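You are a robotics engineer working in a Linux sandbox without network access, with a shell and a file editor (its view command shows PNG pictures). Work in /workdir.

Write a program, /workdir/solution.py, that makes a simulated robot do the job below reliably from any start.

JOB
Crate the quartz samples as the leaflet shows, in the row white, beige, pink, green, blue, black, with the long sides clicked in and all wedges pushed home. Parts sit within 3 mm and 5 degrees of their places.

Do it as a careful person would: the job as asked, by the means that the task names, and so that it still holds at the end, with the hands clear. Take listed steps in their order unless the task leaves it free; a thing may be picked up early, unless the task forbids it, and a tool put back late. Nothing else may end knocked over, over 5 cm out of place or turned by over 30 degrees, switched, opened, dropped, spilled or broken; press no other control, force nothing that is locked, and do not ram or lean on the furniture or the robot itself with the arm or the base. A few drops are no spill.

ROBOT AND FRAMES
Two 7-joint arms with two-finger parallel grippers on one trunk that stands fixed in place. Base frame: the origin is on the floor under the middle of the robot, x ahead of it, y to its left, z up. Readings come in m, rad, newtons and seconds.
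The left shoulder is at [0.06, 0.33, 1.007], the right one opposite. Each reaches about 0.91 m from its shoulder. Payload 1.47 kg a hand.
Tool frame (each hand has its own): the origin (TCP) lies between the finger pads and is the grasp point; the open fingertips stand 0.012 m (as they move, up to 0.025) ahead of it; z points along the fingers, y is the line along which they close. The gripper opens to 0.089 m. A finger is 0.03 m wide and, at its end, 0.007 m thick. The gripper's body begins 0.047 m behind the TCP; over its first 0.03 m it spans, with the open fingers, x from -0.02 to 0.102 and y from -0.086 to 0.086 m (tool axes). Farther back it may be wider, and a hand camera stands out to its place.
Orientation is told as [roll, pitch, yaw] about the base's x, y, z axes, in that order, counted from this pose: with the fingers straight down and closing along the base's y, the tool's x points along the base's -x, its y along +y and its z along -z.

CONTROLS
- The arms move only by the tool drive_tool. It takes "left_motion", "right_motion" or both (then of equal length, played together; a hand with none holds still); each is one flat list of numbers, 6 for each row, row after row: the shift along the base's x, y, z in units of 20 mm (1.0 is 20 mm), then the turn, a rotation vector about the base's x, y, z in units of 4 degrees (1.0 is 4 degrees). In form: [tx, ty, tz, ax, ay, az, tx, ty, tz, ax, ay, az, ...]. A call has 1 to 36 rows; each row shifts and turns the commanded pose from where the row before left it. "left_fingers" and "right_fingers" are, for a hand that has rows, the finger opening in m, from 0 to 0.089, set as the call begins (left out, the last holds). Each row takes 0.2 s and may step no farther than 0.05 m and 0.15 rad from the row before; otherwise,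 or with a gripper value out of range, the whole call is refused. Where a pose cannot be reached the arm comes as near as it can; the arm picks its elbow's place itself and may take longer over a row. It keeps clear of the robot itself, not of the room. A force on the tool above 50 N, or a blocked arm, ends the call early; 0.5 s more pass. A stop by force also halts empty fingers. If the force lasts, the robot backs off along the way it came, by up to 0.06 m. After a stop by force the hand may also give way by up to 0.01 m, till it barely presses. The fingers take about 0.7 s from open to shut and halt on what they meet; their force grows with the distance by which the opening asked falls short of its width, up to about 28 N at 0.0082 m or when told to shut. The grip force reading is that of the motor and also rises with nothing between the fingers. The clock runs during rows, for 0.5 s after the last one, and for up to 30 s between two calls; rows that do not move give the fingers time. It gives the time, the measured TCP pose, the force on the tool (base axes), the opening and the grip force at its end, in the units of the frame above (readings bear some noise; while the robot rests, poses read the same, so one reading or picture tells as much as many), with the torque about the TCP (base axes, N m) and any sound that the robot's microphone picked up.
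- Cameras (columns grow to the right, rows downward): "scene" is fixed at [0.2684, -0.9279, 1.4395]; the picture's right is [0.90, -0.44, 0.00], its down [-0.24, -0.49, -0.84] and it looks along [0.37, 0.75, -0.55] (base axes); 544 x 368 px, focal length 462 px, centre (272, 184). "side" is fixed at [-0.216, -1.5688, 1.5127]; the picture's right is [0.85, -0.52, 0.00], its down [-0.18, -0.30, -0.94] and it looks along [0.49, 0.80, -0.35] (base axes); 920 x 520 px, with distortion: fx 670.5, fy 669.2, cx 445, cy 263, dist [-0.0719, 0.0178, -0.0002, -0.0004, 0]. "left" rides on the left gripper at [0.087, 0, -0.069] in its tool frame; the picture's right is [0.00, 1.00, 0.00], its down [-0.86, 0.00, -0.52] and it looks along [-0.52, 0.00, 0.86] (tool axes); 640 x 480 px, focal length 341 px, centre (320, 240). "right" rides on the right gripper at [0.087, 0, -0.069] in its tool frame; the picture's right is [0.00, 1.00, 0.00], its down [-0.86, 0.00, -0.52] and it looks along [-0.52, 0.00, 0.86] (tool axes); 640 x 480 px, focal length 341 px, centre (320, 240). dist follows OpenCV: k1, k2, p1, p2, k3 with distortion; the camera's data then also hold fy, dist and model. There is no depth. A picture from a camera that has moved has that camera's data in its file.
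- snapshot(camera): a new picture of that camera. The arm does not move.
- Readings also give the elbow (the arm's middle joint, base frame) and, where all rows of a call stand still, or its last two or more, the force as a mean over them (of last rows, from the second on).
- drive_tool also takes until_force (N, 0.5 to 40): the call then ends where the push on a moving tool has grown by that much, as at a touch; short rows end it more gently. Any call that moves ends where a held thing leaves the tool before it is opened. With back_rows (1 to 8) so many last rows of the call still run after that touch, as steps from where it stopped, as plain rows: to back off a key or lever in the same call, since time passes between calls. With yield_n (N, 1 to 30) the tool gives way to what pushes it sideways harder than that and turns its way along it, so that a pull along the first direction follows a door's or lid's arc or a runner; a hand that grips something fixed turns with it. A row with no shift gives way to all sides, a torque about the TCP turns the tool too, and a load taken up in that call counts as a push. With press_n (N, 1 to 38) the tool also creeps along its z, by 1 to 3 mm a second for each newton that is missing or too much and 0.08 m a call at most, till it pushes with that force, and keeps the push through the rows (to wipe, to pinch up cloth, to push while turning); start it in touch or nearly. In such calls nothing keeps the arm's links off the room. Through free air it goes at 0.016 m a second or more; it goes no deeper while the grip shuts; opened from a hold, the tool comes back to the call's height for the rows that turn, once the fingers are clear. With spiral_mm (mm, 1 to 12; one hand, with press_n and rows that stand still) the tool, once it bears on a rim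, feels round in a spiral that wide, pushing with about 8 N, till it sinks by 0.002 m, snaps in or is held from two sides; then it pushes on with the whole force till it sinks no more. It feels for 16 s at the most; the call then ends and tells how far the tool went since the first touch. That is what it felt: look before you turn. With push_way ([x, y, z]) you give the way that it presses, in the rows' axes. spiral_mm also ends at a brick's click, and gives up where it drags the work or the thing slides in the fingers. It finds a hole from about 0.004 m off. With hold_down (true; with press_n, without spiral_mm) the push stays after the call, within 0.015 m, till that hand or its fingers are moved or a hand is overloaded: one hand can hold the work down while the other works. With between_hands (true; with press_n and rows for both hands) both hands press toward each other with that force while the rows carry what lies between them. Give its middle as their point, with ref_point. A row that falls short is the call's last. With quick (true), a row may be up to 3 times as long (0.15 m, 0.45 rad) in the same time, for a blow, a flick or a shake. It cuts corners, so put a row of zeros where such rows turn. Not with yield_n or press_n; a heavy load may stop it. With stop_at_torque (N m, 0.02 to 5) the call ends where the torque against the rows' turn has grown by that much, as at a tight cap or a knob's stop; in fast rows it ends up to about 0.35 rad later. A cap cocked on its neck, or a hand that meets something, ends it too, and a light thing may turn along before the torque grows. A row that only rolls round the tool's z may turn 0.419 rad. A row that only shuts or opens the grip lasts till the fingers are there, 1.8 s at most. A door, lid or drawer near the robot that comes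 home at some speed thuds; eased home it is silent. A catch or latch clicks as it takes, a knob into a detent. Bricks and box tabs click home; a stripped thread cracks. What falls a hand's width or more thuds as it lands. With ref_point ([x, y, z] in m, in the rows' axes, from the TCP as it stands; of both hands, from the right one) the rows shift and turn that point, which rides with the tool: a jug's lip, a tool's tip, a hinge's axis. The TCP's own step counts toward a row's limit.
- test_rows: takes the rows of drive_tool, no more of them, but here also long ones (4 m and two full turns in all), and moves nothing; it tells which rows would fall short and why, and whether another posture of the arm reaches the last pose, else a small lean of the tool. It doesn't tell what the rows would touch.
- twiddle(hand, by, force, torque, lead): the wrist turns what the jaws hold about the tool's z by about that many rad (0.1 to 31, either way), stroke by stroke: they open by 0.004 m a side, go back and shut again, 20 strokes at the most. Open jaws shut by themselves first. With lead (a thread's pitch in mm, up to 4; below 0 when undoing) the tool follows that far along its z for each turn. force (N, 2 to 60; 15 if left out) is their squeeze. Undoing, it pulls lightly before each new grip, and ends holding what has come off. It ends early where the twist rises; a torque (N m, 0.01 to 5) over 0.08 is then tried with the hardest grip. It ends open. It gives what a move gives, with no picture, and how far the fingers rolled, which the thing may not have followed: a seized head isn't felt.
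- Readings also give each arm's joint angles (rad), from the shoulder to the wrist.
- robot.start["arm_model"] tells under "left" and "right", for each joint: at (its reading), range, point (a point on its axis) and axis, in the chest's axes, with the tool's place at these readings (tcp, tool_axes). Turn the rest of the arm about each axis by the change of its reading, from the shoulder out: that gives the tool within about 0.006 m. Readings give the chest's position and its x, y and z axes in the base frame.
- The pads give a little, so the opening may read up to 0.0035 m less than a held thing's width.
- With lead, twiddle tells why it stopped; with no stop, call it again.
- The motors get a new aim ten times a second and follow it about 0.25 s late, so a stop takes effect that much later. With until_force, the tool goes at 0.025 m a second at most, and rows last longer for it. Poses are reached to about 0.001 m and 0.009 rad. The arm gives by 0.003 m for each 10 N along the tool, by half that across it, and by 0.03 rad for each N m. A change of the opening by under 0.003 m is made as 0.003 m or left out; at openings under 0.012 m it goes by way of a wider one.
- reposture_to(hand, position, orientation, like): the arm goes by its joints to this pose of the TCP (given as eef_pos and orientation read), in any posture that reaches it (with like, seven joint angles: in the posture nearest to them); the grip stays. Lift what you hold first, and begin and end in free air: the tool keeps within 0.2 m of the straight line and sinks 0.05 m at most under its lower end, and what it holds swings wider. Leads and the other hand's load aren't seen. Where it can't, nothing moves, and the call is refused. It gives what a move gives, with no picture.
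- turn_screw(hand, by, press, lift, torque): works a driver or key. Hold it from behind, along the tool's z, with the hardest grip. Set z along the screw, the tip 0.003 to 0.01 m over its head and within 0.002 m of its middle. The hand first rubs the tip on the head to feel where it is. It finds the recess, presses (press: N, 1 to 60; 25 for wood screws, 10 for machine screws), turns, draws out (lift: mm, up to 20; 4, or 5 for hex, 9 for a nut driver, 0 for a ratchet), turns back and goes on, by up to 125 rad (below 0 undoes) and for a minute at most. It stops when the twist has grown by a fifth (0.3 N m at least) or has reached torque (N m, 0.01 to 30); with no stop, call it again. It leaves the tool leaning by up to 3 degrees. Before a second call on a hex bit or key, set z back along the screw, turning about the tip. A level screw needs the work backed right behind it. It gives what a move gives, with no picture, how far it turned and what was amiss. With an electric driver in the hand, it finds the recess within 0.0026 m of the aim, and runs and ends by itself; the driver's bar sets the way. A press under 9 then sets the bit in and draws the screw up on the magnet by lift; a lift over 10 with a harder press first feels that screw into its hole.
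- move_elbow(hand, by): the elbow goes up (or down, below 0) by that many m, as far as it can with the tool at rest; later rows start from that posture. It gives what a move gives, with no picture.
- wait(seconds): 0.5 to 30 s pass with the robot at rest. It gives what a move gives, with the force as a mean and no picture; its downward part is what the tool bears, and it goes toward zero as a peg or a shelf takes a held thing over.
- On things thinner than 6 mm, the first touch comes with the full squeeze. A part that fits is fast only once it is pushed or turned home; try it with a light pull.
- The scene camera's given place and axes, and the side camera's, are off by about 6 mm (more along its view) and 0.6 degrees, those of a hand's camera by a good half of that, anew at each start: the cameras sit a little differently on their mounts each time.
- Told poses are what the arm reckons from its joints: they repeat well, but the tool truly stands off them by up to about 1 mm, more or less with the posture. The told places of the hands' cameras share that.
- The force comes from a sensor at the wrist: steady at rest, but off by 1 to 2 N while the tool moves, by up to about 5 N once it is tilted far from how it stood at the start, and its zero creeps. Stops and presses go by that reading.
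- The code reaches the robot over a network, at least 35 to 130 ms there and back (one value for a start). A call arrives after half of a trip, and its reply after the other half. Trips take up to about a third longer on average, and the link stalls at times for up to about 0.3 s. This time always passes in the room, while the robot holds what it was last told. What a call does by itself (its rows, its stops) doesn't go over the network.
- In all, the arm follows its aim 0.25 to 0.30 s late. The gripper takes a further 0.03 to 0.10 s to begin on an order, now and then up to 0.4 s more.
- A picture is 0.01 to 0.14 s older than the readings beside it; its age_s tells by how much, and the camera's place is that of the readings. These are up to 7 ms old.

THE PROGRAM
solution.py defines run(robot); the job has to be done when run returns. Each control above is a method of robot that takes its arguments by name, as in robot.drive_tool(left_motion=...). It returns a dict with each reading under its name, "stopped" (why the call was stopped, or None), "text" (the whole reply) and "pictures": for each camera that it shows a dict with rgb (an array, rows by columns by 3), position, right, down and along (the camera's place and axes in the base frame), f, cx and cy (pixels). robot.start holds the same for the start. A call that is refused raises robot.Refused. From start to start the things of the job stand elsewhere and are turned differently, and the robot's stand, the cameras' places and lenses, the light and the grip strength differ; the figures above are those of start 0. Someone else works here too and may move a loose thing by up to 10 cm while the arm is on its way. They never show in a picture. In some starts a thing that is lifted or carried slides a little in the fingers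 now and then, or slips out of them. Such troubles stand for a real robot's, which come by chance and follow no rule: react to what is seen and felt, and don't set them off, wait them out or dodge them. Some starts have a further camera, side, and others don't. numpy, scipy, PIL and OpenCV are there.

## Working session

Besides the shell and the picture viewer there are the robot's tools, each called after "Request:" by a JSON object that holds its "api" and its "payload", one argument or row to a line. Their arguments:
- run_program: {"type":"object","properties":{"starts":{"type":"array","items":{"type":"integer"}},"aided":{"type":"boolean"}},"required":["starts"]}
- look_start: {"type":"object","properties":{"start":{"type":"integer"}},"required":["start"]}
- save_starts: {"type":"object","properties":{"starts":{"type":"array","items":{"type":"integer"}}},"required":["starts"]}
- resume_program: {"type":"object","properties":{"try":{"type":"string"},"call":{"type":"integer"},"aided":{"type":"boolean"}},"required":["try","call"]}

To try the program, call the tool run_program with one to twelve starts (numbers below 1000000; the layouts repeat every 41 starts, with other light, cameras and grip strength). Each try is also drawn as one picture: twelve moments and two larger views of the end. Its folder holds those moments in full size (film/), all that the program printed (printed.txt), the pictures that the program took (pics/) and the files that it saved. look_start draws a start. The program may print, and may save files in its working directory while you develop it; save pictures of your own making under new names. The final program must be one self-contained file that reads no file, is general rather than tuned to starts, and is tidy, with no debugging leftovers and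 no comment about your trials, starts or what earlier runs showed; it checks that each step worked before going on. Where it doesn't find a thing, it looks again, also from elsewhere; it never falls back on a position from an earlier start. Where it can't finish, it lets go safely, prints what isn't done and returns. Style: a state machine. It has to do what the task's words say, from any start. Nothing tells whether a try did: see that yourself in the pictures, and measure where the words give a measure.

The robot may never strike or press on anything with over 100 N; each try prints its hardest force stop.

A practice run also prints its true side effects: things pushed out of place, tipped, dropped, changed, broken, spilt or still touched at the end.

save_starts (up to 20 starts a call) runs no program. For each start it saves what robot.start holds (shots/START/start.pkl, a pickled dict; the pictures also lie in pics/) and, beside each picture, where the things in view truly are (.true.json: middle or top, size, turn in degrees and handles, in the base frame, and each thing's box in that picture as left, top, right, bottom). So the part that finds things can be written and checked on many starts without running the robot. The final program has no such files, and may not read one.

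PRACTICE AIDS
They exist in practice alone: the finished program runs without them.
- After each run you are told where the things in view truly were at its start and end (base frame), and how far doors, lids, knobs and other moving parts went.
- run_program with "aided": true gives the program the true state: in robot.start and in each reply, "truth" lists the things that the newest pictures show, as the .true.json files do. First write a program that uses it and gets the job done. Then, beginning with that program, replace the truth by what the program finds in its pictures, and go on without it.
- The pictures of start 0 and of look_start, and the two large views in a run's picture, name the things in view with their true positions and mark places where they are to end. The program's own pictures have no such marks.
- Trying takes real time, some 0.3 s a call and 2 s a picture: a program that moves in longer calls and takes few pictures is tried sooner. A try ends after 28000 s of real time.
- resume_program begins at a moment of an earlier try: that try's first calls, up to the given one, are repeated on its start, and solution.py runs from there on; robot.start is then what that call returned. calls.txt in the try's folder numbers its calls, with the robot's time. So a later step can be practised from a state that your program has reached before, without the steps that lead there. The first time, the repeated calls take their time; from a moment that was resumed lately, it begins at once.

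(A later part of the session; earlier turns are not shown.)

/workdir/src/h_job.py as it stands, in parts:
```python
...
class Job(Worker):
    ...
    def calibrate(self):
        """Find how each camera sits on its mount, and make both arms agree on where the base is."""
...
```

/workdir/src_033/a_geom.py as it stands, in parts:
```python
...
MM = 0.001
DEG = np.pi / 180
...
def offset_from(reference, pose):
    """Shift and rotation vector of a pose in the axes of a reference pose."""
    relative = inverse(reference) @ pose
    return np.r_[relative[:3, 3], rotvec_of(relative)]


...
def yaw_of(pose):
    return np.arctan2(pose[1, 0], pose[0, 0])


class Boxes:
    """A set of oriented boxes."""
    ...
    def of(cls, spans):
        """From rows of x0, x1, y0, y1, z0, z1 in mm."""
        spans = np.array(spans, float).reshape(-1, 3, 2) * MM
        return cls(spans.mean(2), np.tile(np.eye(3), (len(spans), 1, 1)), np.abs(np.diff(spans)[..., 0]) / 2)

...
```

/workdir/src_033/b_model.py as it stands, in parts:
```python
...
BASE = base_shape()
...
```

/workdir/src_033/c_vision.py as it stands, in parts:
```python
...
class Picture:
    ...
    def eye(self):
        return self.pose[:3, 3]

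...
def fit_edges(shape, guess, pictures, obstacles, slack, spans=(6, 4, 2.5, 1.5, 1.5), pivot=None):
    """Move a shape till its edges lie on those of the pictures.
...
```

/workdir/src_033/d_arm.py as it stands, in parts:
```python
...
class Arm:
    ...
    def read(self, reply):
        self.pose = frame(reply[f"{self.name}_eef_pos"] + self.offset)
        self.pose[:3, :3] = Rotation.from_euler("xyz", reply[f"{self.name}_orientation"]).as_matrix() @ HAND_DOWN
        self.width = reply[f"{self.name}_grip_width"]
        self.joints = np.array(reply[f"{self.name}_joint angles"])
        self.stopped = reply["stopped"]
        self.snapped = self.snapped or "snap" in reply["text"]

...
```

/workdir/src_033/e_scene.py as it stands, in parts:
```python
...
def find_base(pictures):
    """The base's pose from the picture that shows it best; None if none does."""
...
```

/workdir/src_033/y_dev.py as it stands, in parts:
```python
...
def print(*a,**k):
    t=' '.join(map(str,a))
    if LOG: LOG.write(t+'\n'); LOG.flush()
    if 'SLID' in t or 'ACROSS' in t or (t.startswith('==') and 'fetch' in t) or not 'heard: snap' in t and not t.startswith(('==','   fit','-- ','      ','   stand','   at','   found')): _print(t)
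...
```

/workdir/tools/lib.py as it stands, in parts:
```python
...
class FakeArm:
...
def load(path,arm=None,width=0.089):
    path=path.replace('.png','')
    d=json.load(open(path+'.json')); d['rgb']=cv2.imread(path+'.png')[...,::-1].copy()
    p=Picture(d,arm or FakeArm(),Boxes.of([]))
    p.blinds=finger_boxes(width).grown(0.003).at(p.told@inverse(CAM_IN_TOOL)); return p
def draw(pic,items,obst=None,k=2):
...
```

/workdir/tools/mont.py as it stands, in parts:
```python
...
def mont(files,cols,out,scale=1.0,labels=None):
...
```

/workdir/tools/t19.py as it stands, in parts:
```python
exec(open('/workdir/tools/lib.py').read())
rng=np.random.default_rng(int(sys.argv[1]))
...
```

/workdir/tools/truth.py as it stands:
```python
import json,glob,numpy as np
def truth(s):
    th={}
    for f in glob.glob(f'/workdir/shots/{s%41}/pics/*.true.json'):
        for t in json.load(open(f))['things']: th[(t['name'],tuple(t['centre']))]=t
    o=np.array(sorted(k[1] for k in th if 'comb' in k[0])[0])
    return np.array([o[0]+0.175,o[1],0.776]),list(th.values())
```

```bash
cd /workdir; grep -n "^==\|Trouble\|peck\|SLID\|STOCK\|second look" runs/033_start96/log.txt | cut -c1-150 | head -70
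```

```text
52:== #37 fetch batten: right tilt40 lean0 tw-45 x33 z29 open71 cost8.0
62:Trouble in grip: the batten has left the fingers
82:STOCK batten False 0 [788.1  27.7 747.7] [0. 0. 1.]
93:== #63 fetch batten: right tilt40 lean0 tw-30 x33 z29 open55 cost6.9
102:Trouble in grip: the fingers didn't shut on the batten
120:STOCK batten False 0 [791.8  27.8 747.7] [0. 0. 1.]
131:== #87 fetch batten: right tilt41 lean9 tw-30 x-6 z34 open58 cost6.2
140:Trouble in grip: the fingers didn't shut on the batten
167:== #111 fetch batten: right tilt41 lean9 tw-30 x-6 z34 open58 cost6.6
177:Trouble in grip: the fingers didn't shut on the batten
203:== #135 fetch batten: right tilt41 lean9 tw-30 x-6 z34 open58 cost6.7
213:Trouble in grip: the fingers didn't shut on the batten
240:== #160 fetch batten: right tilt41 lean9 tw-30 x-6 z34 open58 cost6.8
249:Trouble in grip: the batten has left the fingers
268:STOCK batten False 0 [802.8  34.3 747.7] [0. 0. 1.]
279:== #184 fetch batten: right tilt41 lean9 tw-30 x-6 z34 open58 cost6.3
288:Trouble in grip: the fingers didn't shut on the batten
316:== #209 fetch batten: right tilt41 lean9 tw-30 x-6 z34 open58 cost6.6
325:Trouble in grip: the fingers didn't shut on the batten
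351:== #232 fetch batten: right tilt41 lean9 tw-30 x-6 z34 open58 cost6.7
361:Trouble in grip: the fingers didn't shut on the batten
388:== #256 fetch batten: right tilt41 lean9 tw-30 x-6 z34 open58 cost6.8
397:Trouble in grip: the fingers didn't shut on the batten
426:== #282 fetch batten: right tilt41 lean9 tw-30 x-6 z34 open58 cost6.9
435:Trouble in grip: the fingers didn't shut on the batten
461:== #305 fetch batten: right tilt50 lean0 tw0 x-49 z33 open28 cost6.4
478:STOCK batten False 0 [774.2 117.5 747.7] [0. 0. 1.]
489:== #317 fetch wedge: left tilt0 lean0 tw0 x0 z32 open42 cost3.0
507:STOCK wedge False 0 [579.6 141.4 750.2] [-0.  0.  1.]
519:== #330 far comb: right tilt8 lean0 tw0 x-2 z47 open33 cost0.2
545:== #344 near comb: right tilt0 lean0 tw0 x0 z45 open33 cost0.0
571:== #358 white sample: right tilt8 lean0 tw0 x-1 z72 open36 cost0.2
596:== #371 beige sample: right tilt8 lean0 tw0 x-1 z72 open36 cost0.2
621:== #384 pink sample: right tilt8 lean0 tw0 x-1 z72 open28 cost5.5
646:== #397 green sample: right tilt0 lean0 tw0 x-0 z70 open36 cost0.0
665:   SLID 411 green sample
679:== #416 blue sample: right tilt0 lean0 tw0 x-0 z70 open36 cost0.2
697:   SLID 429 blue sample
710:== #433 black sample: right tilt0 lean0 tw0 x-0 z70 open36 cost0.0
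728:   SLID 446 black sample
740:   SLID 452 black sample
750:== #455 far long side: left tilt32 lean0 tw0 x-58 z132 open33 cost5.1
770:   SLID 470 far long side
788:== #476 near long side: left tilt16 lean0 tw0 x6 z127 open33 cost0.7
808:   SLID 491 near long side
828:== #498 right end: right tilt32 lean0 tw0 x-7 z117 open33 cost2.7
861:== #517 left end: left tilt16 lean0 tw0 x-4 z116 open33 cost1.1
887:== #531 far batten: left tilt32 lean0 tw0 x-6 z30 open36 cost3.3
912:== #544 near batten: left tilt16 lean0 tw0 x-4 z30 open36 cost1.9
938:== #558 lid: right tilt8 lean0 tw0 x-2 z37 open41 cost0.2
964:== #572 far right wedge: right tilt-24 lean0 tw0 x-5 z30 open42 cost1.9
1009:   SLID 599 far right wedge
1028:Trouble in push_in: the far right wedge doesn't go home
1041:   SLID 612 far right wedge
1053:STOCK wedge False 0 [ 653.8 -393.   750.2] [0. 0. 1.]
1063:== #625 far right wedge: right tilt-16 lean0 tw0 x-6 z29 open42 cost1.9
1128:Trouble in push_in: the far right wedge doesn't go home
1151:   SLID 671 None
1159:STOCK wedge False 0 [ 733.1 -394.1  750.2] [-0.  0.  1.]
1170:== #683 far right wedge: right tilt-8 lean0 tw0 x-5 z28 open42 cost1.6
1232:Trouble in push_in: the far right wedge doesn't go home
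1265:STOCK wedge False 0 [ 613.5 -394.3  750.2] [-0.  0.  1.]
1278:== #742 far right wedge: right tilt-16 lean0 tw0 x-3 z35 open42 cost1.8
1294:   SLID 753 far right wedge
1307:   SLID 760 far right wedge
1322:   SLID 768 far right wedge
1341:Trouble in push_in: the far right wedge doesn't go home
1372:STOCK wedge False 0 [519.4 167.1 750.2] [-0.  0.  1.]
1382:== #797 far right wedge: right tilt-16 lean0 tw0 x-3 z29 open42 cost1.9
1393:Trouble in carry: stopped on the way: stopped in row 12 (right hand): the held thing left the tool; the commanded pose is now the measured one
```

```bash
cd /workdir; head -30 runs/033_start104/log.txt | cut -c1-170; ls runs/033_start104/pics | head -20 | tr '\n' ' '; cat tools/mont.py; python3 - <<'EOF'
import sys,glob,cv2
sys.path.insert(0,'/workdir/tools')
from mont import mont
fs=sorted(glob.glob('/workdir/runs/033_start104/pics/*.png'))
fs=[f for f in fs if 'left' in f or 'right' in f][:12]
print(fs)
mont([cv2.resize(cv2.imread(f),(400,300)) for f in fs],4,'/tmp/m.jpg')
EOF
```

```text
-- get_ready 0
   #1 t=4.4 reposture_to pos=[ 549.9  560.  1070.9] left J=[-20  10  -6  88   2  79  -4] None
   #2 t=7.9 reposture_to pos=[ 550.4 -559.8 1070. ] right J=[-20  10  -6  88   2  79  -4] None
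-- calibrate 2
   #3 t=15 l33  [479.3 -39.3 970.2] F=[-0.3, 0.1, 0.0] w=88.8  g=0.0 T=[-0.03, -0.04, -0.02] J=[  25   25   31   88  -33   81 -114]
   #5 t=16.5 move_elbow pos=[479.4 -39.1 969.6] left J=[  41   22   12   89  -26   78 -118] None
   #6 t=20 l15  [449.7 -23.9 965.7] F=[-0.6, -0.1, 0.0] w=88.8  g=0.1 T=[0.0, -0.1, -0.01] J=[ 45   8   6 112 -30  60 -39]
   #8 t=24 l18  [461.5  66.7 971.3] F=[-0.3, -0.1, -0.5] w=88.8  g=0.1 T=[-0.01, -0.07, 0.0] J=[ 37 -12  -3 138  -1  30   1]
   #10 t=30 l22  [569.5  94.7 969.1] F=[0.1, 0.0, -0.2] w=88.8  g=0.0 T=[-0.01, 0.01, 0.01] J=[ 30  23 -17  88  28  79  81]
   #12 t=34 l17  [422.2   9.7 958. ] F=[-0.3, -0.3, -0.1] w=88.8  g=0.1 T=[0.03, -0.07, 0.01] J=[ 51  -6   0 132 -41  45 117]
   #14 t=38 l14  [ 370.3  211.9 1060.8] F=[-0.4, -0.2, -0.3] w=88.8  g=0.0 T=[0.02, -0.08, 0.02] J=[ 58 -56 -26 148 -32  64  27]
   #16 t=40 l9  [ 579.3  177.  1060.6] F=[-0.4, 0.0, -0.2] w=88.8  g=0.0 T=[-0.01, -0.08, 0.0] J=[ 78 -11 -58 116 -14  47  10]
   #18 t=41.1 move_elbow pos=[ 579.2  177.3 1060.7] left J=[ 78 -11 -58 116 -14  47  10] None
   #19 t=44 l10  [ 556.   432.4 1060.6] F=[-0.4, 0.0, -0.3] w=88.8  g=0.1 T=[0.01, -0.08, -0.01] J=[ 55 -25 -58 122 -31  51  22]
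   #21 t=45.1 move_elbow pos=[ 556.3  432.4 1061.1] left J=[ 33 -16 -41 122 -16  47  12] None
   #22 t=48 l9  [ 369.1  440.4 1060.9] F=[-0.3, -0.3, -0.2] w=88.8  g=0.1 T=[0.04, -0.05, 0.0] J=[ 15 -56 -23 148 -30  64  25]
   #24 t=50 l9  [ 549.   559.2 1069.8] F=[0.0, 0.0, 0.0] w=88.8  g=0.0 T=[0.0, 0.0, 0.0] J=[ 21  17 -56  87  16  81 -13]
   #25 t=56 r26  [504.3 -81.4 954.4] F=[-0.5, 0.0, -0.1] w=88.8  g=0.0 T=[0.01, -0.07, -0.04] J=[   6   -1   14  127   42   44 -116]
   #27 t=60 r17  [474.4  86.  965.8] F=[0.1, 0.2, 0.5] w=88.8  g=0.1 T=[-0.01, 0.04, -0.01] J=[ 36  30  23  80 -32  82 -80]
   #29 t=65 r22  [465.3 -26.  967.4] F=[-0.3, 0.2, 0.1] w=88.8  g=0.1 T=[-0.03, -0.03, -0.01] J=[ 23  -7  14 134   3  29  -3]
   #31 t=70 r18  [544.7 -69.  962.1] F=[-0.4, 0.0, -0.1] w=88.8  g=0.0 T=[0.02, -0.05, -0.02] J=[ 15  12   5 107  28  59  41]
   #33 t=73 r15  [570.6 -46.1 966.4] F=[-0.2, -0.1, 0.0] w=88.8  g=0.0 T=[0.01, -0.04, -0.01] J=[ 23  27  -3  82  23  79 121]
Trouble in calibrate: the base doesn't show well enough

   ^ 34
-- recover 34
-- calibrate 34
   #35 t=78 r18  [ 549.8 -560.9 1069.7] F=[-0.3, 0.3, 0.2] w=88.8  g=0.1 T=[-0.04, -0.06, 0.0] J=[-10  11 -18  88   5  79  -5]
   #36 t=79.0 move_elbow pos=[ 548.8  559.1 1070.2] left J=[  5  12 -35  88   8  80  -8] None
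   #37 t=86 l33  [475.3 -44.5 966.3] F=[-0.2, 0.2, 0.0] w=88.8  g=0.1 T=[-0.03, -0.03, -0.02] J=[  47   22    4   89  -23   77 -119]
000_left.json 000_left.png 000_right.json 000_right.png 000_scene.json 000_scene.png 000_side.json 000_side.png 006_left.json 006_left.png 009_left.json 009_left.png 012_left.json 012_left.png 015_left.json 015_left.png 017_left.json 017_left.png 020_left.json 020_left.png import sys,cv2,numpy as np
def mont(files,cols,out,scale=1.0,labels=None):
    ims=[cv2.imread(f) if isinstance(f,str) else f for f in files]
    h=max(i.shape[0] for i in ims); w=max(i.shape[1] for i in ims)
    rows=(len(ims)+cols-1)//cols
    M=np.zeros((rows*h,cols*w,3),np.uint8)
    for k,i in enumerate(ims):
        i=i.copy()
        if labels: cv2.putText(i,str(labels[k]),(5,25),cv2.FONT_HERSHEY_SIMPLEX,0.8,(0,255,255),2)
        M[(k//cols)*h:(k//cols)*h+i.shape[0],(k%cols)*w:(k%cols)*w+i.shape[1]]=i
    if scale!=1: M=cv2.resize(M,None,fx=scale,fy=scale,interpolation=cv2.INTER_AREA if scale<1 else cv2.INTER_CUBIC)
    cv2.imwrite(out,M)
if __name__=='__main__':
    mont(sys.argv[4:],int(sys.argv[2]),sys.argv[1],float(sys.argv[3]),[f.split('/')[-1][:-4] for f in sys.argv[4:]])
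['/workdir/runs/033_start104/pics/000_left.png', '/workdir/runs/033_start104/pics/000_right.png', '/workdir/runs/033_start104/pics/006_left.png', '/workdir/runs/033_start104/pics/009_left.png', '/workdir/runs/033_start104/pics/012_left.png', '/workdir/runs/033_start104/pics/015_left.png', '/workdir/runs/033_start104/pics/017_left.png', '/workdir/runs/033_start104/pics/020_left.png', '/workdir/runs/033_start104/pics/022_left.png', '/workdir/runs/033_start104/pics/026_left.png', '/workdir/runs/033_start104/pics/029_left.png', '/workdir/runs/033_start104/pics/034_right.png']
```

View /tmp/m.jpg

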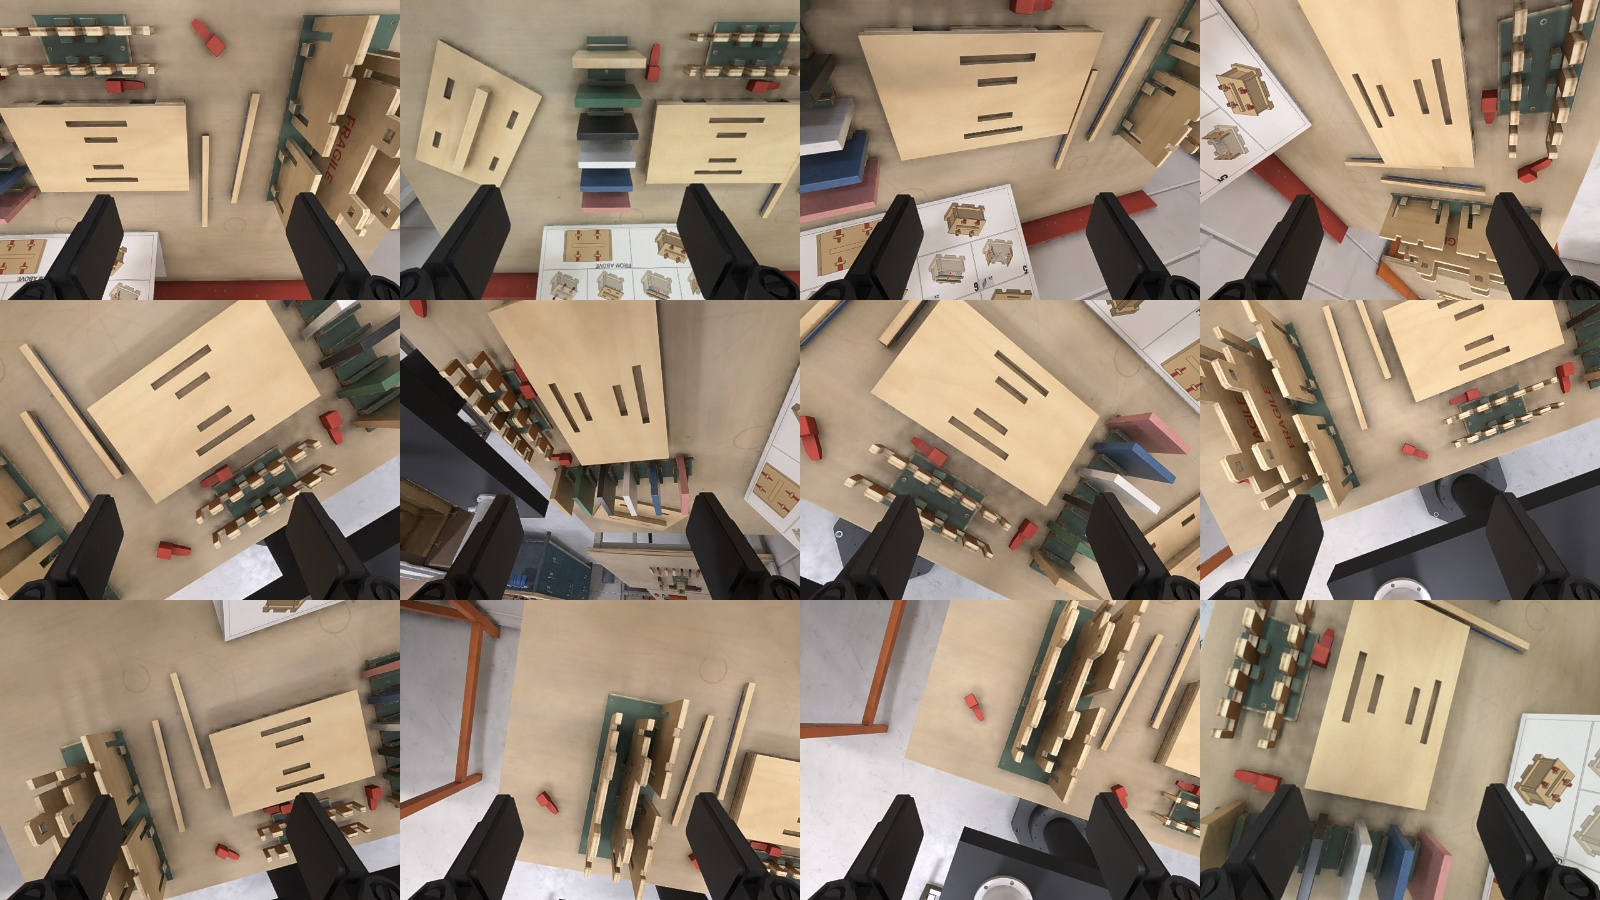

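```bash
cd /workdir; cat > tools/t22.py <<'EOF'
exec(open('/workdir/tools/lib.py').read())
run=sys.argv[1]
fs=sorted(glob.glob(f'/workdir/runs/{run}/pics/*.png'),key=lambda f:int(f.split('/')[-1].split('_')[0]))
arms={n:FakeArm() for n in('left','right')}
P={n:[load(f,arms[n]) for f in fs if f.endswith(n+'.png')][:11] for n in arms}
st=find_base([P['left'][0],P['right'][0]]); print(st[:3,3],yaw_of(st)/DEG)
st=calibrate(arms['left'],P['left'][1:6],st,Boxes.of([])); print(st[:3,3],offset_from(np.eye(4),arms['left'].mount)/np.repeat([MM,DEG],3))
ims=[]
for p in P['right'][1:6]:
    fit=fit_edges(BASE,st,[p],Boxes.of([]),(10,10,5,1,1,2),(14,9,5,3,2,1.5)); print(round(fit.share,2),fit.count,(offset_from(st,fit.pose)/np.repeat([MM,DEG],3)).round(1))
    ims.append(draw(p,[(BASE,st,(0,0,255)),(BASE,fit.pose)],None,1))
mont(ims,3,'/tmp/m.jpg')
EOF
python3 tools/t22.py 033_start104
```

```text
[0.5272 0.0241 0.7813] 0.8201385826630401
[0.5264 0.0217 0.7777] [-2.4226  0.0014  2.0954  0.1695  0.0267  0.6133]
0.35 180 [1.4 2.7 1.1 0.1 0.4 0. ]
0.39 184 [ 0.3 -0.5 -2.2 -0.3  0.3 -0.5]
0.98 184 [-0.8  6.9  2.1  0.4  0.2 -0.1]
0.39 184 [-3.2 -0.4 -0.4  0.5 -0.2 -0.4]
0.94 170 [ 1.6 -8.  -3.1 -0.2 -0.3 -0.4]
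```

View /tmp/m.jpg

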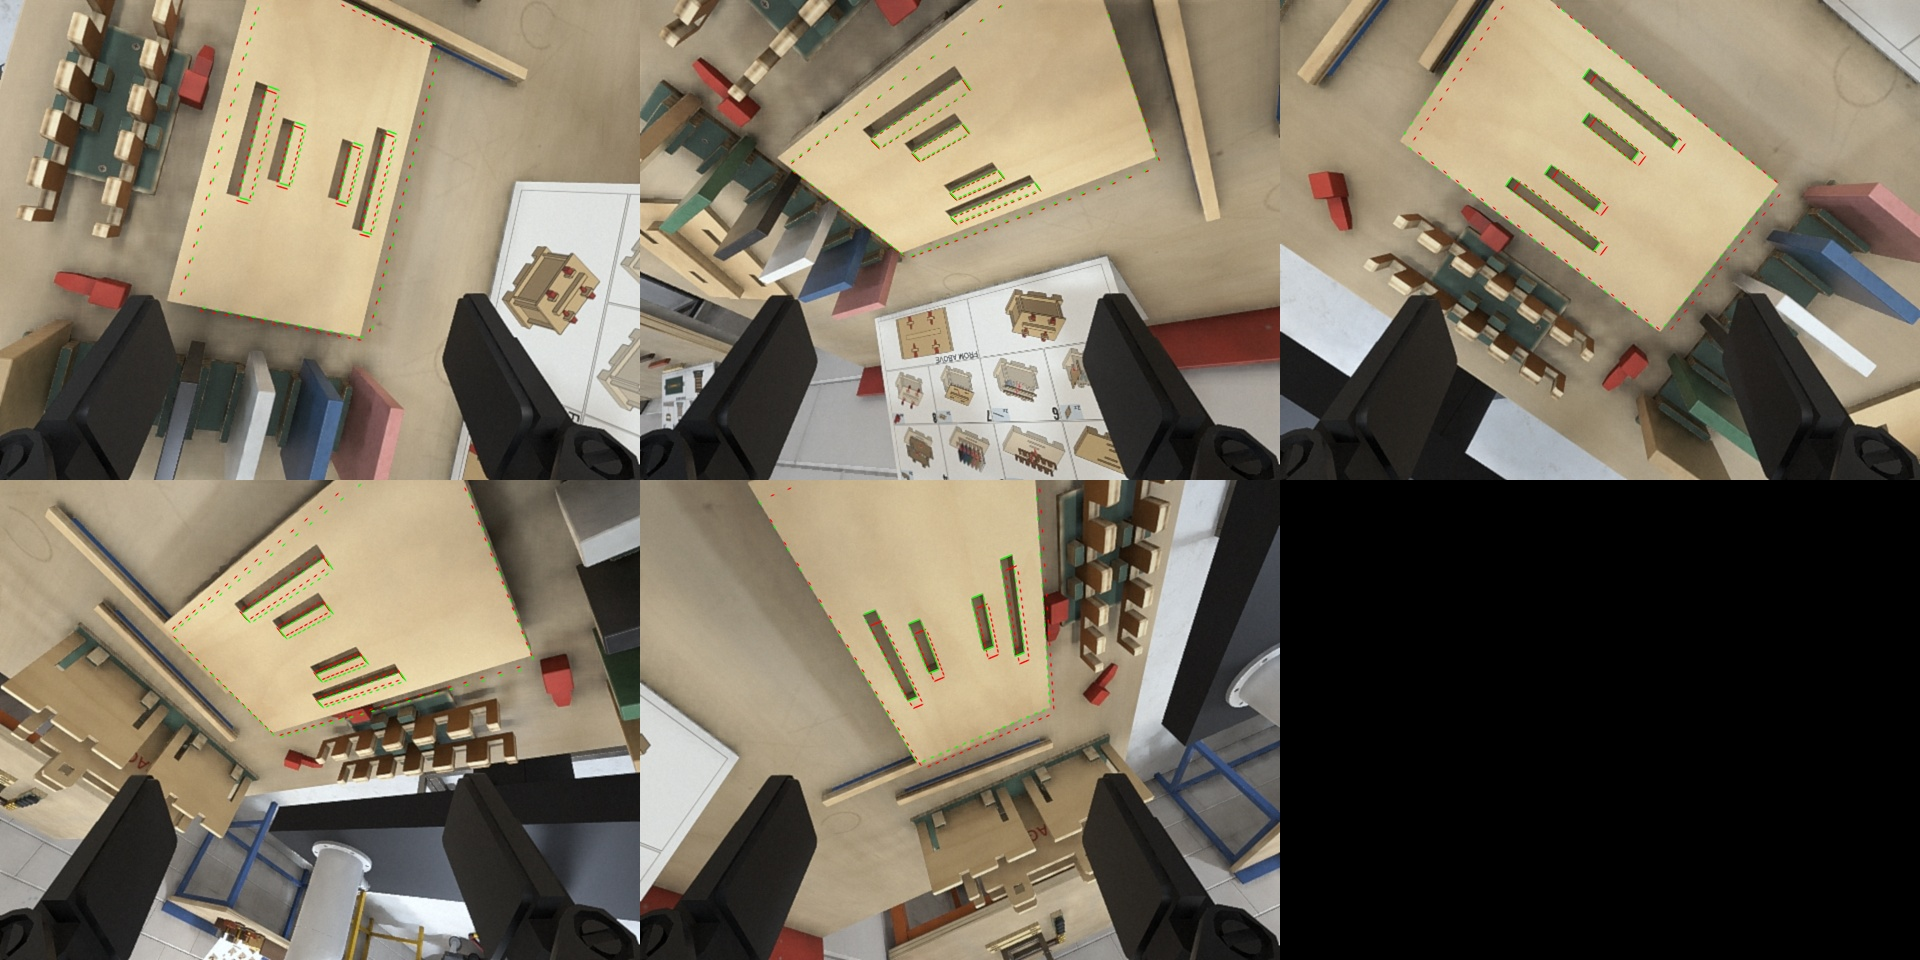

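```bash
cd /workdir; f=runs/033_start96/log.txt; sed -n '52,62p;93,102p;131,140p' $f | cut -c1-165 | sed 's/T=\[[^]]*\]//'; echo ...; sed -n '887,985p' $f | grep -v "^--" | sed 's/T=\[[^]]*\]//; s/J=.*//' | cut -c1-150; grep "crate-station" $f | awk 'NR%12==0{print $(NF-4),$(NF-3),$(NF-2),$(NF-1),$NF}' | sed 's/.*crate-station//' | tr '\n' ' '
```

```text
== #37 fetch batten: right tilt40 lean0 tw-45 x33 z29 open71 cost8.0
   #38 t=91.2 move_elbow pos=[ 608.9 -486.2 1059.5] right J=[ 16   0 -32 110   0  46   0] None
   #39 t=96 r21 fingers=0.071 [763.   29.8 814.4] F=[-0.2, -0.3, -0.3] w=70.7  g=0.0  J=[ 23  56   6  74  34  15 -52]
   fit part [ 0.  -0.1 -0.1  0.   0.  -0.2] share 0.68 n 46 doubt [0.6 0.2 0.7 0.5 0.5 0.2]
-- grip 40
   #41 t=98 r3  [772.7  39.3 798.2] F=[-0.4, 0.2, -0.1] w=70.7  g=0.1  J=[ 24  61   4  67  33  17 -49]
   #42 t=100 r8 force=4 [790.6  58.  768. ] F=[0.1, -0.2, -0.1] w=70.7  g=0.1  J=[ 26  71   3  53  31  21 -46]
   #43 t=102 r3 fingers=0.0 [793.9  59.1 780.8] F=[0.6, -0.1, 10.1] w=14.3  g=27.5  J=[ 25  70   3  53  31  20 -46]
   #44 t=103 r5 force=20 [790.9  58.3 786.3] F=[-0.1, 1.0, 2.8] w=0.0 row 5 : the held thing left the tool g=23.3  J=[ 26  69   3  55  30  21 -4
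   #44 t=103 r5 force=20 [790.9  58.3 786.3] F=[-0.1, 1.0, 2.8] w=0.0 row 5 : the held thing left the tool
Trouble in grip: the batten has left the fingers
== #63 fetch batten: right tilt40 lean0 tw-30 x33 z29 open55 cost6.9
   #64 t=171 r11 fingers=0.0552 [793.2  59.2 828.4] F=[-0.3, -0.2, -0.2] w=54.9  g=0.0  J=[ 27  65  -1  54  33  27 -46]
   fit part [ 0.2 -0.9 -0.1 -0.   0.   0. ] share 0.95 n 32 doubt [0.4 0.2 0.7 0.5 0.5 0.2]
-- grip 65
   #66 t=173 r3  [793.8  60.  808.5] F=[-0.1, -0.3, 0.0] w=54.9  g=0.1  J=[ 27  67   0  53  33  25 -47]
   #67 t=175 r9 force=4 [793.6  59.1 767.3] F=[-0.1, -0.2, 0.0] w=54.9  g=0.0  J=[ 26  73   1  50  33  23 -48]
   #68 t=177 r3 fingers=0.0 [798.   59.6 783.1] F=[-0.5, -0.5, 12.8] w=0.0  g=21.9  J=[ 26  72   1  50  33  23 -48]
   #69 t=179 r3 fingers=0.0552 [798.6  59.4 782.5] F=[0.1, -0.2, 0.1] w=54.9  g=0.1  J=[ 26  72   2  50  33  23 -48]
   #70 t=180 r5  [788.3  59.5 812.4] F=[0.0, -0.1, -0.6] w=54.9  g=0.1  J=[ 27  66   0  55  32  26 -45]
Trouble in grip: the fingers didn't shut on the batten
== #87 fetch batten: right tilt41 lean9 tw-30 x-6 z34 open58 cost6.2
   #88 t=247 r10 fingers=0.058 [769.5 -15.7 818. ] F=[-0.2, 0.0, 0.2] w=58.0  g=0.1  J=[ 18  54   5  73  48  27 -58]
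   fit part [ 0.4 -0.1 -0.1 -0.   0.  -0. ] share 0.66 n 60 doubt [1.  0.2 0.7 0.5 0.5 0.1]
-- grip 89
   #90 t=248 r3  [776.8  -2.8 804.2] F=[-0.2, 0.2, 0.4] w=58.0  g=0.1  J=[ 19  58   5  68  47  26 -56]
   #91 t=250 r9 force=4 [790.7  18.3 773. ] F=[-0.3, -0.1, -0.3] w=58.0  g=0.1  J=[ 21  68   4  57  45  28 -52]
   #92 t=252 r3 fingers=0.0 [795.5  18.  784.7] F=[2.1, -0.6, 8.8] w=0.0  g=22.0  J=[ 21  67   4  56  45  27 -53]
   #93 t=254 r3 fingers=0.058 [795.3  17.8 784.7] F=[-0.4, -0.1, -0.4] w=58.0  g=0.1  J=[ 20  67   4  57  45  27 -53]
   #94 t=256 r6  [765.1 -14.4 806.3] F=[-0.3, 0.0, -0.5] w=58.0  g=0.0  J=[ 17  55   6  73  47  27 -57]
Trouble in grip: the fingers didn't shut on the batten
...
== #531 far batten: left tilt32 lean0 tw0 x-6 z30 open36 cost3.3
   #532 t=1380 l14  [737.9 116.5 820.7] F=[0.1, 0.1, 0.8] w=15.2  g=0.1  
   #533 t=1381 l2 fingers=0.036 [737.8 116.5 820.7] F=[0.1, 0.2, 0.9] w=36.3  g=0.1  
   fit part [-0.5 -0.1 -0.3 -0.   0.   0. ] share 0.91 n 50 doubt [0.6 0.1 0.2 0.5 0.5 0.1]
   #535 t=1382 l3  [747.1 115.8 803.5] F=[0.2, -0.2, 1.4] w=36.3  g=0.0  
   #536 t=1385 l9 force=4 [769.2 115.8 769.9] F=[0.1, -0.1, 0.7] w=36.3  g=0.0  
   #537 t=1386 l3 fingers=0.0 [769.1 115.9 769.6] F=[0.0, -0.2, 0.9] w=12.1  g=27.6  
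   #538 t=1388 l5 force=20 [768.3 116.2 787.3] F=[0.3, -0.4, 0.5] w=12.1  g=27.8  
   #539 t=1396 l35  [684.8 -76.1 928.5] F=[0.1, -0.5, 0.7] w=12.1  g=27.8  
   fit crate [ 0.5  0.6  0.3  0.  -0.  -0. ] share 0.66 n 495 doubt [0.1 0.1 0.1 0.  0.  0. ] crate-station [-14.4  -1.3   0.3   0.8]
   fit hand 1 0.91 16 slid 0.94 21 [-0.   0.1  0.4 -0.  -0.3  0. ] 
   fit part [-0. -0. -0.  0.  0. -0.] share 0.91 n 16 doubt [0.4 0.2 0.3 0.1 0.1 0.2]
   #541 t=1399 l10 force=6 [686.8 -75.2 895.2] F=[0.1, 0.0, 1.6] w=12.1 row 10 : FORCE g=27.6  
   at [ 0.3  0.9 -0.2  0.1 -0.2 -0.1]
   at [ 0.3  0.9 -0.2  0.1 -0.2 -0.1]
   #542 t=1400 l3 fingers=0.018 [686.1 -75.1 894.9] F=[-1.0, -0.1, 0.8] w=18.0  g=0.1  
   #543 t=1402 l7  [686.  -43.2 945.7] F=[0.1, -0.1, 0.7] w=18.3  g=0.0  
   fit crate [-0.1 -0.1 -0.2 -0.   0.   0. ] share 0.64 n 629 doubt [0.  0.1 0.1 0.  0.  0. ] crate-station [-14.6  -1.5   0.1   0.8]
   fit part [ 0.3  0.7 -1.2 -0.1 -0.   0.1] share 0.85 n 50 doubt [1.1 0.2 0.3 1.  0.9 0.1]
== #544 near batten: left tilt16 lean0 tw0 x-4 z30 open36 cost1.9
   #545 t=1408 l22  [683.7 389.  827.5] F=[0.1, -0.4, 0.8] w=18.3  g=0.0  
   #546 t=1409 l2 fingers=0.036 [683.7 389.  827.6] F=[0.2, -0.3, 0.9] w=36.3  g=0.0  
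   fit part [ 1.3 -0.2 -0.2 -0.  -0.1 -0.1] share 0.91 n 43 doubt [2.1 0.1 0.6 0.5 0.4 0.1]
   #548 t=1410 l3  [675.7 390.6 807.5] F=[-0.1, 0.0, 0.7] w=36.3  g=0.0  
   #549 t=1412 l8 force=4 [666.5 394.1 769.7] F=[0.2, -0.2, 0.8] w=36.3  g=0.1  
   #550 t=1414 l3 fingers=0.0 [666.5 394.1 769.6] F=[0.2, 0.0, 0.8] w=12.1  g=28.0  
   #551 t=1416 l5 force=20 [666.6 393.9 787.1] F=[0.2, 0.4, 0.9] w=12.1  g=27.9  
   #552 t=1424 l36  [635.6 -69.9 947.2] F=[0.1, -0.1, 0.4] w=12.1  g=28.0  
   #553 t=1425 l4  [633.6 -77.  928.8] F=[0.4, 0.1, 0.6] w=12.1  g=27.4  
   fit crate [ 0.  -0.5  0.3  0.  -0.  -0.1] share 0.57 n 285 doubt [0.1 0.1 0.1 0.  0.  0.1] crate-station [-14.5  -2.    0.3   0.7]
   fit hand 1 0.78 24 slid 0.82 23 [ 0.2  0.  -0.5  0.   0.1  0.1] 
   fit part [-0.  0.  0.  0.  0. -0.] share 0.78 n 24 doubt [0.4 0.1 0.2 0.1 0.1 0.1]
   #555 t=1428 l10 force=6 [634.1 -77.7 897.1] F=[0.8, -0.5, 1.8] w=12.1 row 10 : FORCE g=28.1  
   at [ 0.1  0.2  1.8  0.1  0.3 -0.3]
   at [ 0.1  0.2  1.8  0.1  0.3 -0.3]
   #556 t=1430 l3 fingers=0.018 [634.2 -77.6 897. ] F=[0.7, -0.1, 0.7] w=18.0  g=0.1  
   #557 t=1432 l7  [634.4 -60.3 954.9] F=[0.2, 0.2, 0.6] w=18.3  g=0.0  
   fit crate [-0.2 -0.1 -0.1  0.   0.   0. ] share 0.66 n 389 doubt [0.  0.1 0.1 0.  0.  0. ] crate-station [-14.8  -2.1   0.2   0.7]
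   fit part [ 0.2 -0.1  0.3  0.  -0.  -0.3] share 0.78 n 40 doubt [2.5 0.2 0.8 1.  0.7 0.1]
== #558 lid: right tilt8 lean0 tw0 x-2 z37 open41 cost0.2
   #559 t=1437 l21  [ 550.5  558.5 1069.5] F=[0.3, -0.4, 0.6] w=18.3  g=0.0  
   #560 t=1441 r18  [ 627.6 -542.1  835.8] F=[0.0, -0.3, 0.1] w=15.2  g=0.1  
   #561 t=1442 r2 fingers=0.041 [ 627.6 -542.1  835.8] F=[0.0, -0.6, 0.2] w=41.2  g=0.0  
   fit part [-1.7 -0.4  0.1 -0.2  0.   0.1] share 0.72 n 195 doubt [0.1 0.1 0.1 0.1 0.1 0.1]
   #563 t=1443 r3  [ 627.9 -541.7  816.2] F=[0.3, 0.0, 0.1] w=41.2  g=0.0  
   #564 t=1446 r9 force=4 [ 631.5 -537.6  776.4] F=[0.4, 0.2, 0.1] w=41.2  g=0.1  
   #565 t=1447 r3 fingers=0.0 [ 631.4 -537.5  776.4] F=[0.3, 0.0, -0.1] w=18.0  g=27.6  
   #566 t=1449 r6 force=20 [ 631.6 -537.1  796.5] F=[0.4, -0.2, -2.5] w=18.0  g=28.1  
   #567 t=1455 r25  [660.6 -84.6 966.9] F=[0.3, 0.1, -2.5] w=18.0  g=28.2  
   fit crate [0. 0. 0. 0. 0. 0.] share 0.00 n 0 doubt [1.5 1.5 0.7 0.  0.  0.7] crate-station [-14.8  -2.1   0.2   0.7]
   fit hand 1 0.53 158 slid 0.6 158 [-0.2  0.3 -0.6 -0.  -0.1  0.1] 
   fit part [ 0.2  0.2  0.4  0.1 -0.  -0.1] share 0.53 n 158 doubt [0.1 0.1 0.1 0.1 0.1 0.1]
   #569 t=1459 r14 force=6 [661.3 -84.5 919.3] F=[0.1, -0.6, -0.8] w=18.0 row 14 : FORCE g=27.9  
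   at [ 0.4 -0.8  3.1  0.1 -0.5 -0. ]
   at [ 0.4 -0.8  3.1  0.1 -0.5 -0. ]
   #570 t=1460 r3 fingers=0.023 [660.2 -84.3 919. ] F=[-0.1, 0.0, 0.2] w=22.3  g=0.0  
   #571 t=1462 r7  [659.9 -93.3 977.9] F=[-0.1, -0.3, 0.0] w=22.3  g=0.1  
   fit crate [0.1 0.2 0.3 0.  0.  0.1] share 0.49 n 382 doubt [0.1 0.1 0.1 0.  0.  0.1] crate-station [-14.7  -1.8   0.6   0.8]
   fit part [ 0.7 -0.3  2.2  0.  -1.3  0. ] share 0.77 n 135 doubt [0.1 0.1 0.1 0.1 0.1 0.1]
== #572 far right wedge: right tilt-24 lean0 tw0 x-5 z30 open42 cost1.9
   #573 t=1473 r26  [575.3 139.9 824.1] F=[0.1, -0.4, -0.3] w=22.3  g=0.0  
   #574 t=1474 r2 fingers=0.042 [575.2 140.  824.1] F=[0.1, -0.3, -0.3] w=41.5  g=0.0  
   fit part [-1.3 -0.3 -0.2 -0.   0.1  0.1] share 0.88 n 54 doubt [0.2 0.1 0.6 0.5 0.4 0.4]
   #576 t=1476 r3  [584.3 139.8 805.9] F=[0.1, -0.3, 0.3] w=41.5  g=0.0  
   #577 t=1478 r9 force=4 [600.6 139.5 768.5] F=[0.3, 0.2, 0.0] w=41.5  g=0.1  
   #578 t=1480 r3 fingers=0.0 [600.2 140.4 769.4] F=[0.2, -0.8, 2.4] w=18.0  g=28.0  
   #579 t=1481 r6 force=20 [600.7 140.2 788.1] F=[0.0, -0.1, 0.1] w=18.0  g=27.8  
   #580 t=1487 r24  [ 770.5 -135.4  940.1] F=[0.0, -0.2, 0.0] w=18.0  g=27.4  
   fit crate [-0.1  0.4 -0.1  0.   0.  -0. ] share 0.59 n 221 doubt [0.1 0.1 0.2 0.  0.  0.1] crate-station [-14.8  -1.4   0.5   0.8]
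   fit hand 1 0.29 37 slid 0.83 37 [-1.8 -0.5  0.9  0.  -2.1  0.1] 
   #582 t=1492 l22  [ 664.     1.7 1030.1] F=[-0.2, 0.1, 0.7] w=18.3  g=0.2  
   #583 t=1494 l2 fingers=0.089 [ 664.     1.9 1030.2] F=[-0.1, 0.0, 0.5] w=88.7  g=0.0  
   #585 t=1499 l22  [ 549.9  559.1 1069.9] F=[-0.2, -0.5, 0.9] w=88.7  g=0.2  
   fit crate across [ 0.2  0.1 -0.1  0.  -0.   0.2] share 0.47 n 361 doubt [0.1 0.2 0.1 0.  0.  0.1] crate-station [-14.6  -1.3   0.4   1. ]
   fit hand 2 0.41 123 slid 0.52 123 [-0.3 -0.5 -0.8  0.   0.   0.1] ACROSS
      kept 585 far right wedge
   fit part [-0.  -0.3 -0.2 -0.   0.  -0.1] share 0.41 n 123 doubt [0.2 0.2 0.2 0.1 0.1 0.2]
   #586 t=1501 r5 force=6 [ 768.  -134.5  921. ] F=[-0.1, -0.5, 0.0] w=18.0  g=27.8  
 [-14.8 -2. 0.2 0.8]  [-14.9 -1.8 -0. 0.9]  [-14.5 -1.6 0.2 0.9]  [-14.8 -2.1 0.2 0.7]  [-16.8 -2.5 0.4 -0.2]  [-28.6 -5.4 0.5 -4.9] [-28.5 -5.7 -0. -5. ]  [-28.8 -5.3 0.2 -5.1]  [-29.7 -4.9 0.2 -4.6]  [-28.9 -4.2 0.6 -4.4]  [-29.4 -4.6 0.4 -4.6]  [-29.2 -5.2 -0.1 -4.3]  [-29.6 -4.6 0.3 -4.4]  [-29.7 -4.7 0.8 -4.4]  [-29.3 -4.1 0.4 -4.5] 
```

```bash
cd /workdir; cat > tools/stats.py <<'EOF'
import glob,re,sys,numpy as np,collections
np.set_printoptions(precision=1,suppress=True,linewidth=200)
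AT=collections.defaultdict(list); CH=collections.defaultdict(list); AP=collections.defaultdict(list)
num=lambda s:np.array([float(x) for x in re.findall(r'-?\d+\.?\d*',s)])
for f in sorted(sum([glob.glob(f'/workdir/runs/{p}*/log.txt') for p in sys.argv[1:]],[])):
    kind=None; st=None; last=None
    for l in open(f):
        if l.startswith('=='):
            kind=None if 'fetch' in l else [k for k in('comb','sample','side','end','batten','lid','wedge') if k in l.split(':')[0]][0]; st='approach'
        elif l.startswith('--'):
            st=l.split()[1]
            if st=='release' and kind: AT[kind].append(last)
        elif l.startswith('   at'): last=num(l)
        elif l.startswith('   fit part') and kind:
            v=num(l)
            if st=='check': CH[kind].append(v)
            if st=='approach': AP[kind].append(v)
for k in AT:
    a=np.array(AT[k]); c=np.array(CH[k]); p=np.array(AP[k])
    print(k,len(a),'\n  at z',np.sort(a[:,2])[[0,len(a)//2]],np.sort(a[:,2])[-6:],' along',np.sort(abs(a[:,0]))[-4:])
    print('  check |x|',np.sort(abs(c[:,0]))[-5:],'z',np.sort(c[:,2])[[0,1,len(c)//2,-3,-2,-1]],'pitch',np.sort(abs(c[:,4]))[-4:],'doubt',np.sort(c[:,8])[[len(c)//2,-3,-2,-1]])
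    print('  approach doubt',np.sort(p[:,8])[[len(p)//2,-5,-4,-3,-2,-1]])
EOF
python3 tools/stats.py 019_start25 022 024 030 031 032 033
```

```text
comb 17 
  at z [-0.5 -0.1] [-0.1 -0.   0.  -0.   0.1  0.2]  along [0.5 0.6 0.7 0.9]
  check |x| [0.3 0.3 0.4 0.4 0.5] z [-0.3 -0.3  0.1  0.3  0.3  0.4] pitch [0.2 0.2 0.2 0.2] doubt [0.1 0.2 0.2 0.4]
  approach doubt [0.1 0.1 0.1 0.1 0.1 0.1]
sample 47 
  at z [-0.9 -0. ] [1.1 1.4 1.6 1.8 2.6 3.1]  along [1.  1.  1.1 1.4]
  check |x| [1.3 1.5 2.  2.1 2.2] z [-0.9 -0.9 -0.4  0.   0.5  0.6] pitch [0.6 0.6 0.7 0.7] doubt [0.3 0.6 0.6 0.6]
  approach doubt [0.3 0.3 0.3 0.4 0.4 0.5]
side 13 
  at z [-0.6  0.2] [0.2 0.4 0.4 0.5 0.6 1.3]  along [0.7 0.9 1.  2.6]
  check |x| [0.9 1.5 1.7 2.  2. ] z [-0.3 -0.3 -0.1  0.2  0.3  0.3] pitch [0.5 0.5 0.5 0.7] doubt [0.3 0.6 0.6 0.7]
  approach doubt [0.1 0.2 0.2 0.2 0.3 0.4]
end 12 
  at z [-0.8 -0.2] [-0.2 -0.2 -0.1  0.  -0.   0.2]  along [0.4 0.5 1.1 1.6]
  check |x| [0.2 0.3 0.4 0.6 0.9] z [-0.6 -0.4 -0.2 -0.  -0.   0.1] pitch [0.1 0.1 0.2 0.6] doubt [0.4 0.4 0.5 0.5]
  approach doubt [0.2 0.2 0.2 0.2 0.2 0.2]
batten 14 
  at z [-1.4 -0.9] [-0.9 -0.7 -0.2 -0.1  1.8  3.1]  along [0.5 0.6 0.7 0.7]
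  check |x| [0.7 0.8 0.9 1.  1.5] z [-1.2 -0.8 -0.3 -0.1 -0.   0.3] pitch [0.2 0.2 0.3 0.4] doubt [2.2 2.3 2.5 2.5]
  approach doubt [1.8 1.8 1.8 1.8 2.1 2.1]
lid 6 
  at z [-0.4 -0.2] [-0.4 -0.3 -0.2 -0.2  0.3  3.1]  along [0.4 0.5 0.6 0.9]
  check |x| [0.3 0.3 0.5 0.5 0.7] z [-0.9 -0.4 -0.1 -0.1  0.1  2.2] pitch [0.1 0.1 0.1 1.3] doubt [0.2 0.2 0.2 0.2]
  approach doubt [0.1 0.1 0.1 0.1 0.1 0.2]
wedge 25 
  at z [-0.3  0.1] [0.4 0.4 0.5 0.5 0.6 0.7]  along [0.8 0.9 1.3 1.4]
  check |x| [1.1 1.2 1.3 1.3 1.5] z [-0.8 -0.7 -0.3 -0.1 -0.  -0. ] pitch [0.5 0.6 0.7 0.7] doubt [0.3 0.6 0.6 0.8]
  approach doubt [0.3 0.4 0.4 0.5 0.5 0.5]
```

```bash
cd /workdir; f=runs/033_start100/log.txt; grep -n "stand \|found\|^-- search\|^-- survey\|^-- inspect\|STOCK\|^== " $f | cut -c1-110 | tr '\n' ';' | cut -c1-2600; echo; n=$(grep -n "near long side" $f | head -1 | cut -d: -f1); sed -n "$n,+14p" $f | sed 's/T=\[[^]]*\]//; s/J=.*//' | cut -c1-150
```

```text
25:-- survey 39;26:   stand comb 0.6 4654;27:   stand comb 0.54 4170;28:   stand sample 0.53 535;29:   stand sample 0.53 600;30:   stand sample 0.51 611;31:   stand sample 0.57 663;32:   stand sample 0.53 621;33:   stand sample 0.53 605;34:   stand long side 0.39 2061;35:   stand long side 0.39 1776;36:   stand end 0.55 1649;37:   stand end 0.51 1438;38:   found lid 0.66 1332;39:   found batten 0.66 1024;40:   found wedge 0.63 976;41:   found wedge 0.66 373;42:   found wedge 0.55 1005;43:   found wedge 0.52 948;44:-- search 39;67:   found long side 0.49 2546;68:STOCK long side False 22 [650.6 423.5 818.9] [0. 0. 1.];69:   found batten 0.51 472;70:STOCK batten False 0 [640.6 562.6 747.7] [0. 0. 1.];80:== #74 fetch batten: left tilt20 lean0 tw0 x-3 z34 open28 cost3.7;97:STOCK batten False 0 [804.9 264.  747.7] [-0.  0.  1.];108:==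 #86 fetch wedge: right tilt-0 lean-50 tw0 x0 z37 open46 cost5.4;125:STOCK wedge False 0 [553.5 274.1 750.2] [0. 0. 1.];137:== #98 far comb: left tilt16 lean0 tw0 x-3 z48 open33 cost0.6;165:== #114 near comb: left tilt0 lean0 tw0 x-0 z45 open33 cost0.0;190:== #127 white sample: right tilt32 lean0 tw0 x-14 z74 open36 cost2.5;223:== #146 beige sample: left tilt-8 lean0 tw0 x1 z72 open36 cost0.2;249:== #160 pink sample: right tilt24 lean0 tw0 x-4 z81 open36 cost7.3;282:== #179 green sample: left tilt-16 lean0 tw0 x3 z80 open36 cost0.9;314:== #197 blue sample: right tilt16 lean0 tw0 x-3 z80 open36 cost1.4;346:== #215 black sample: right tilt8 lean0 tw0 x-1 z72 open36 cost0.4;377:== #232 near long side: left tilt8 lean0 tw0 x8 z126 open33 cost0.6;419:-- search 256;440:   found long side 0.55 2306;441:STOCK long side False 22 [649.5 474.6 819. ] [0.  0.1 1. ];442:   found batten 0.62 351;443:STOCK batten False 0 [641.  562.7 747.7] [0. 0. 1.];445:== #289 far long side: left tilt-24 lean0 tw0 x6 z128 open33 cost2.7;482:== #308 right end: left tilt24 lean0 tw0 x-6 z117 open33 cost1.7;512:== #324 left end: left tilt8 lean0 tw0 x-2 z115 open33 cost0.8;537:== #337 far batten: left tilt-24 lean0 tw0 x-15 z30 open36 cost2.3;562:== #350 near batten: left tilt-8 lean0 tw0 x2 z28 open36 cost0.6;587:== #363 lid: right tilt32 lean0 tw0 x-7 z39 open41 cost2.4;612:== #376 far right wedge: left tilt-32 lean0 tw0 x-1 z36 open42 cost3.2;641:== #393 far left wedge: left tilt-24 lean0 tw0 x-5 z30 open42 cost2.0;675:== #413 near right wedge: right tilt8 lean0 tw0 x-9 z28 open42 cost0.8;703:== #429 near left wedge: left tilt8 lean0 tw0 x-9 z28 open42 cost0.5;732:-- inspect 447;

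== #232 near long side: left tilt8 lean0 tw0 x8 z126 open33 cost0.6
   #233 t=612 r19  [ 549.4 -558.6 1070.5] F=[-0.1, -0.4, 0.1] w=17.6  g=0.1  
   #234 t=615 l11 fingers=0.033 [650.8 425.1 931.9] F=[0.1, 0.2, -0.1] w=32.8  g=0.0  
   fit part [ 1.3 -0.6  0.  -0.1 -0.   0. ] share 0.79 n 115 doubt [0.1 0.2 0.2 0.2 0.  0.1]
-- grip 235
   #236 t=616 l3  [646.7 426.2 911.8] F=[0.0, 0.2, 0.6] w=32.8  g=0.2  
   #237 t=618 l8 force=4 [641.3 425.6 872.1] F=[-0.2, 0.5, 0.3] w=32.8  g=0.0  
   #238 t=620 l3 fingers=0.0 [641.2 425.7 872.3] F=[-0.5, 0.0, 0.7] w=9.2  g=27.8  
   #239 t=622 l10 force=20 [641.3 425.8 914.8] F=[0.0, 0.0, -1.3] w=8.8  g=28.3  
-- carry 239
   #240 t=631 l36  [621.1  61.6 921.7] F=[0.2, 0.0, -1.7] w=8.8  g=28.1  
   #241 t=631 l1  [620.9  61.4 921.9] F=[0.1, -0.2, -1.7] w=8.8  g=27.6  
   fit crate [-0.1  0.7  0.3  0.   0.   0.1] share 0.62 n 59 doubt [0.2 0.2 0.5 0.  0.  0.2] crate-station [ 0.1  0.5 -0.3 -0.2]
   fit hand 1 0.38 52 slid 0.58 55 [-0.4 -0.4  0.1 -0.   0.7 -0.3] 
   #243 t=633.0 move_elbow pos=[ 549.6 -558.5 1070.4] right 
```

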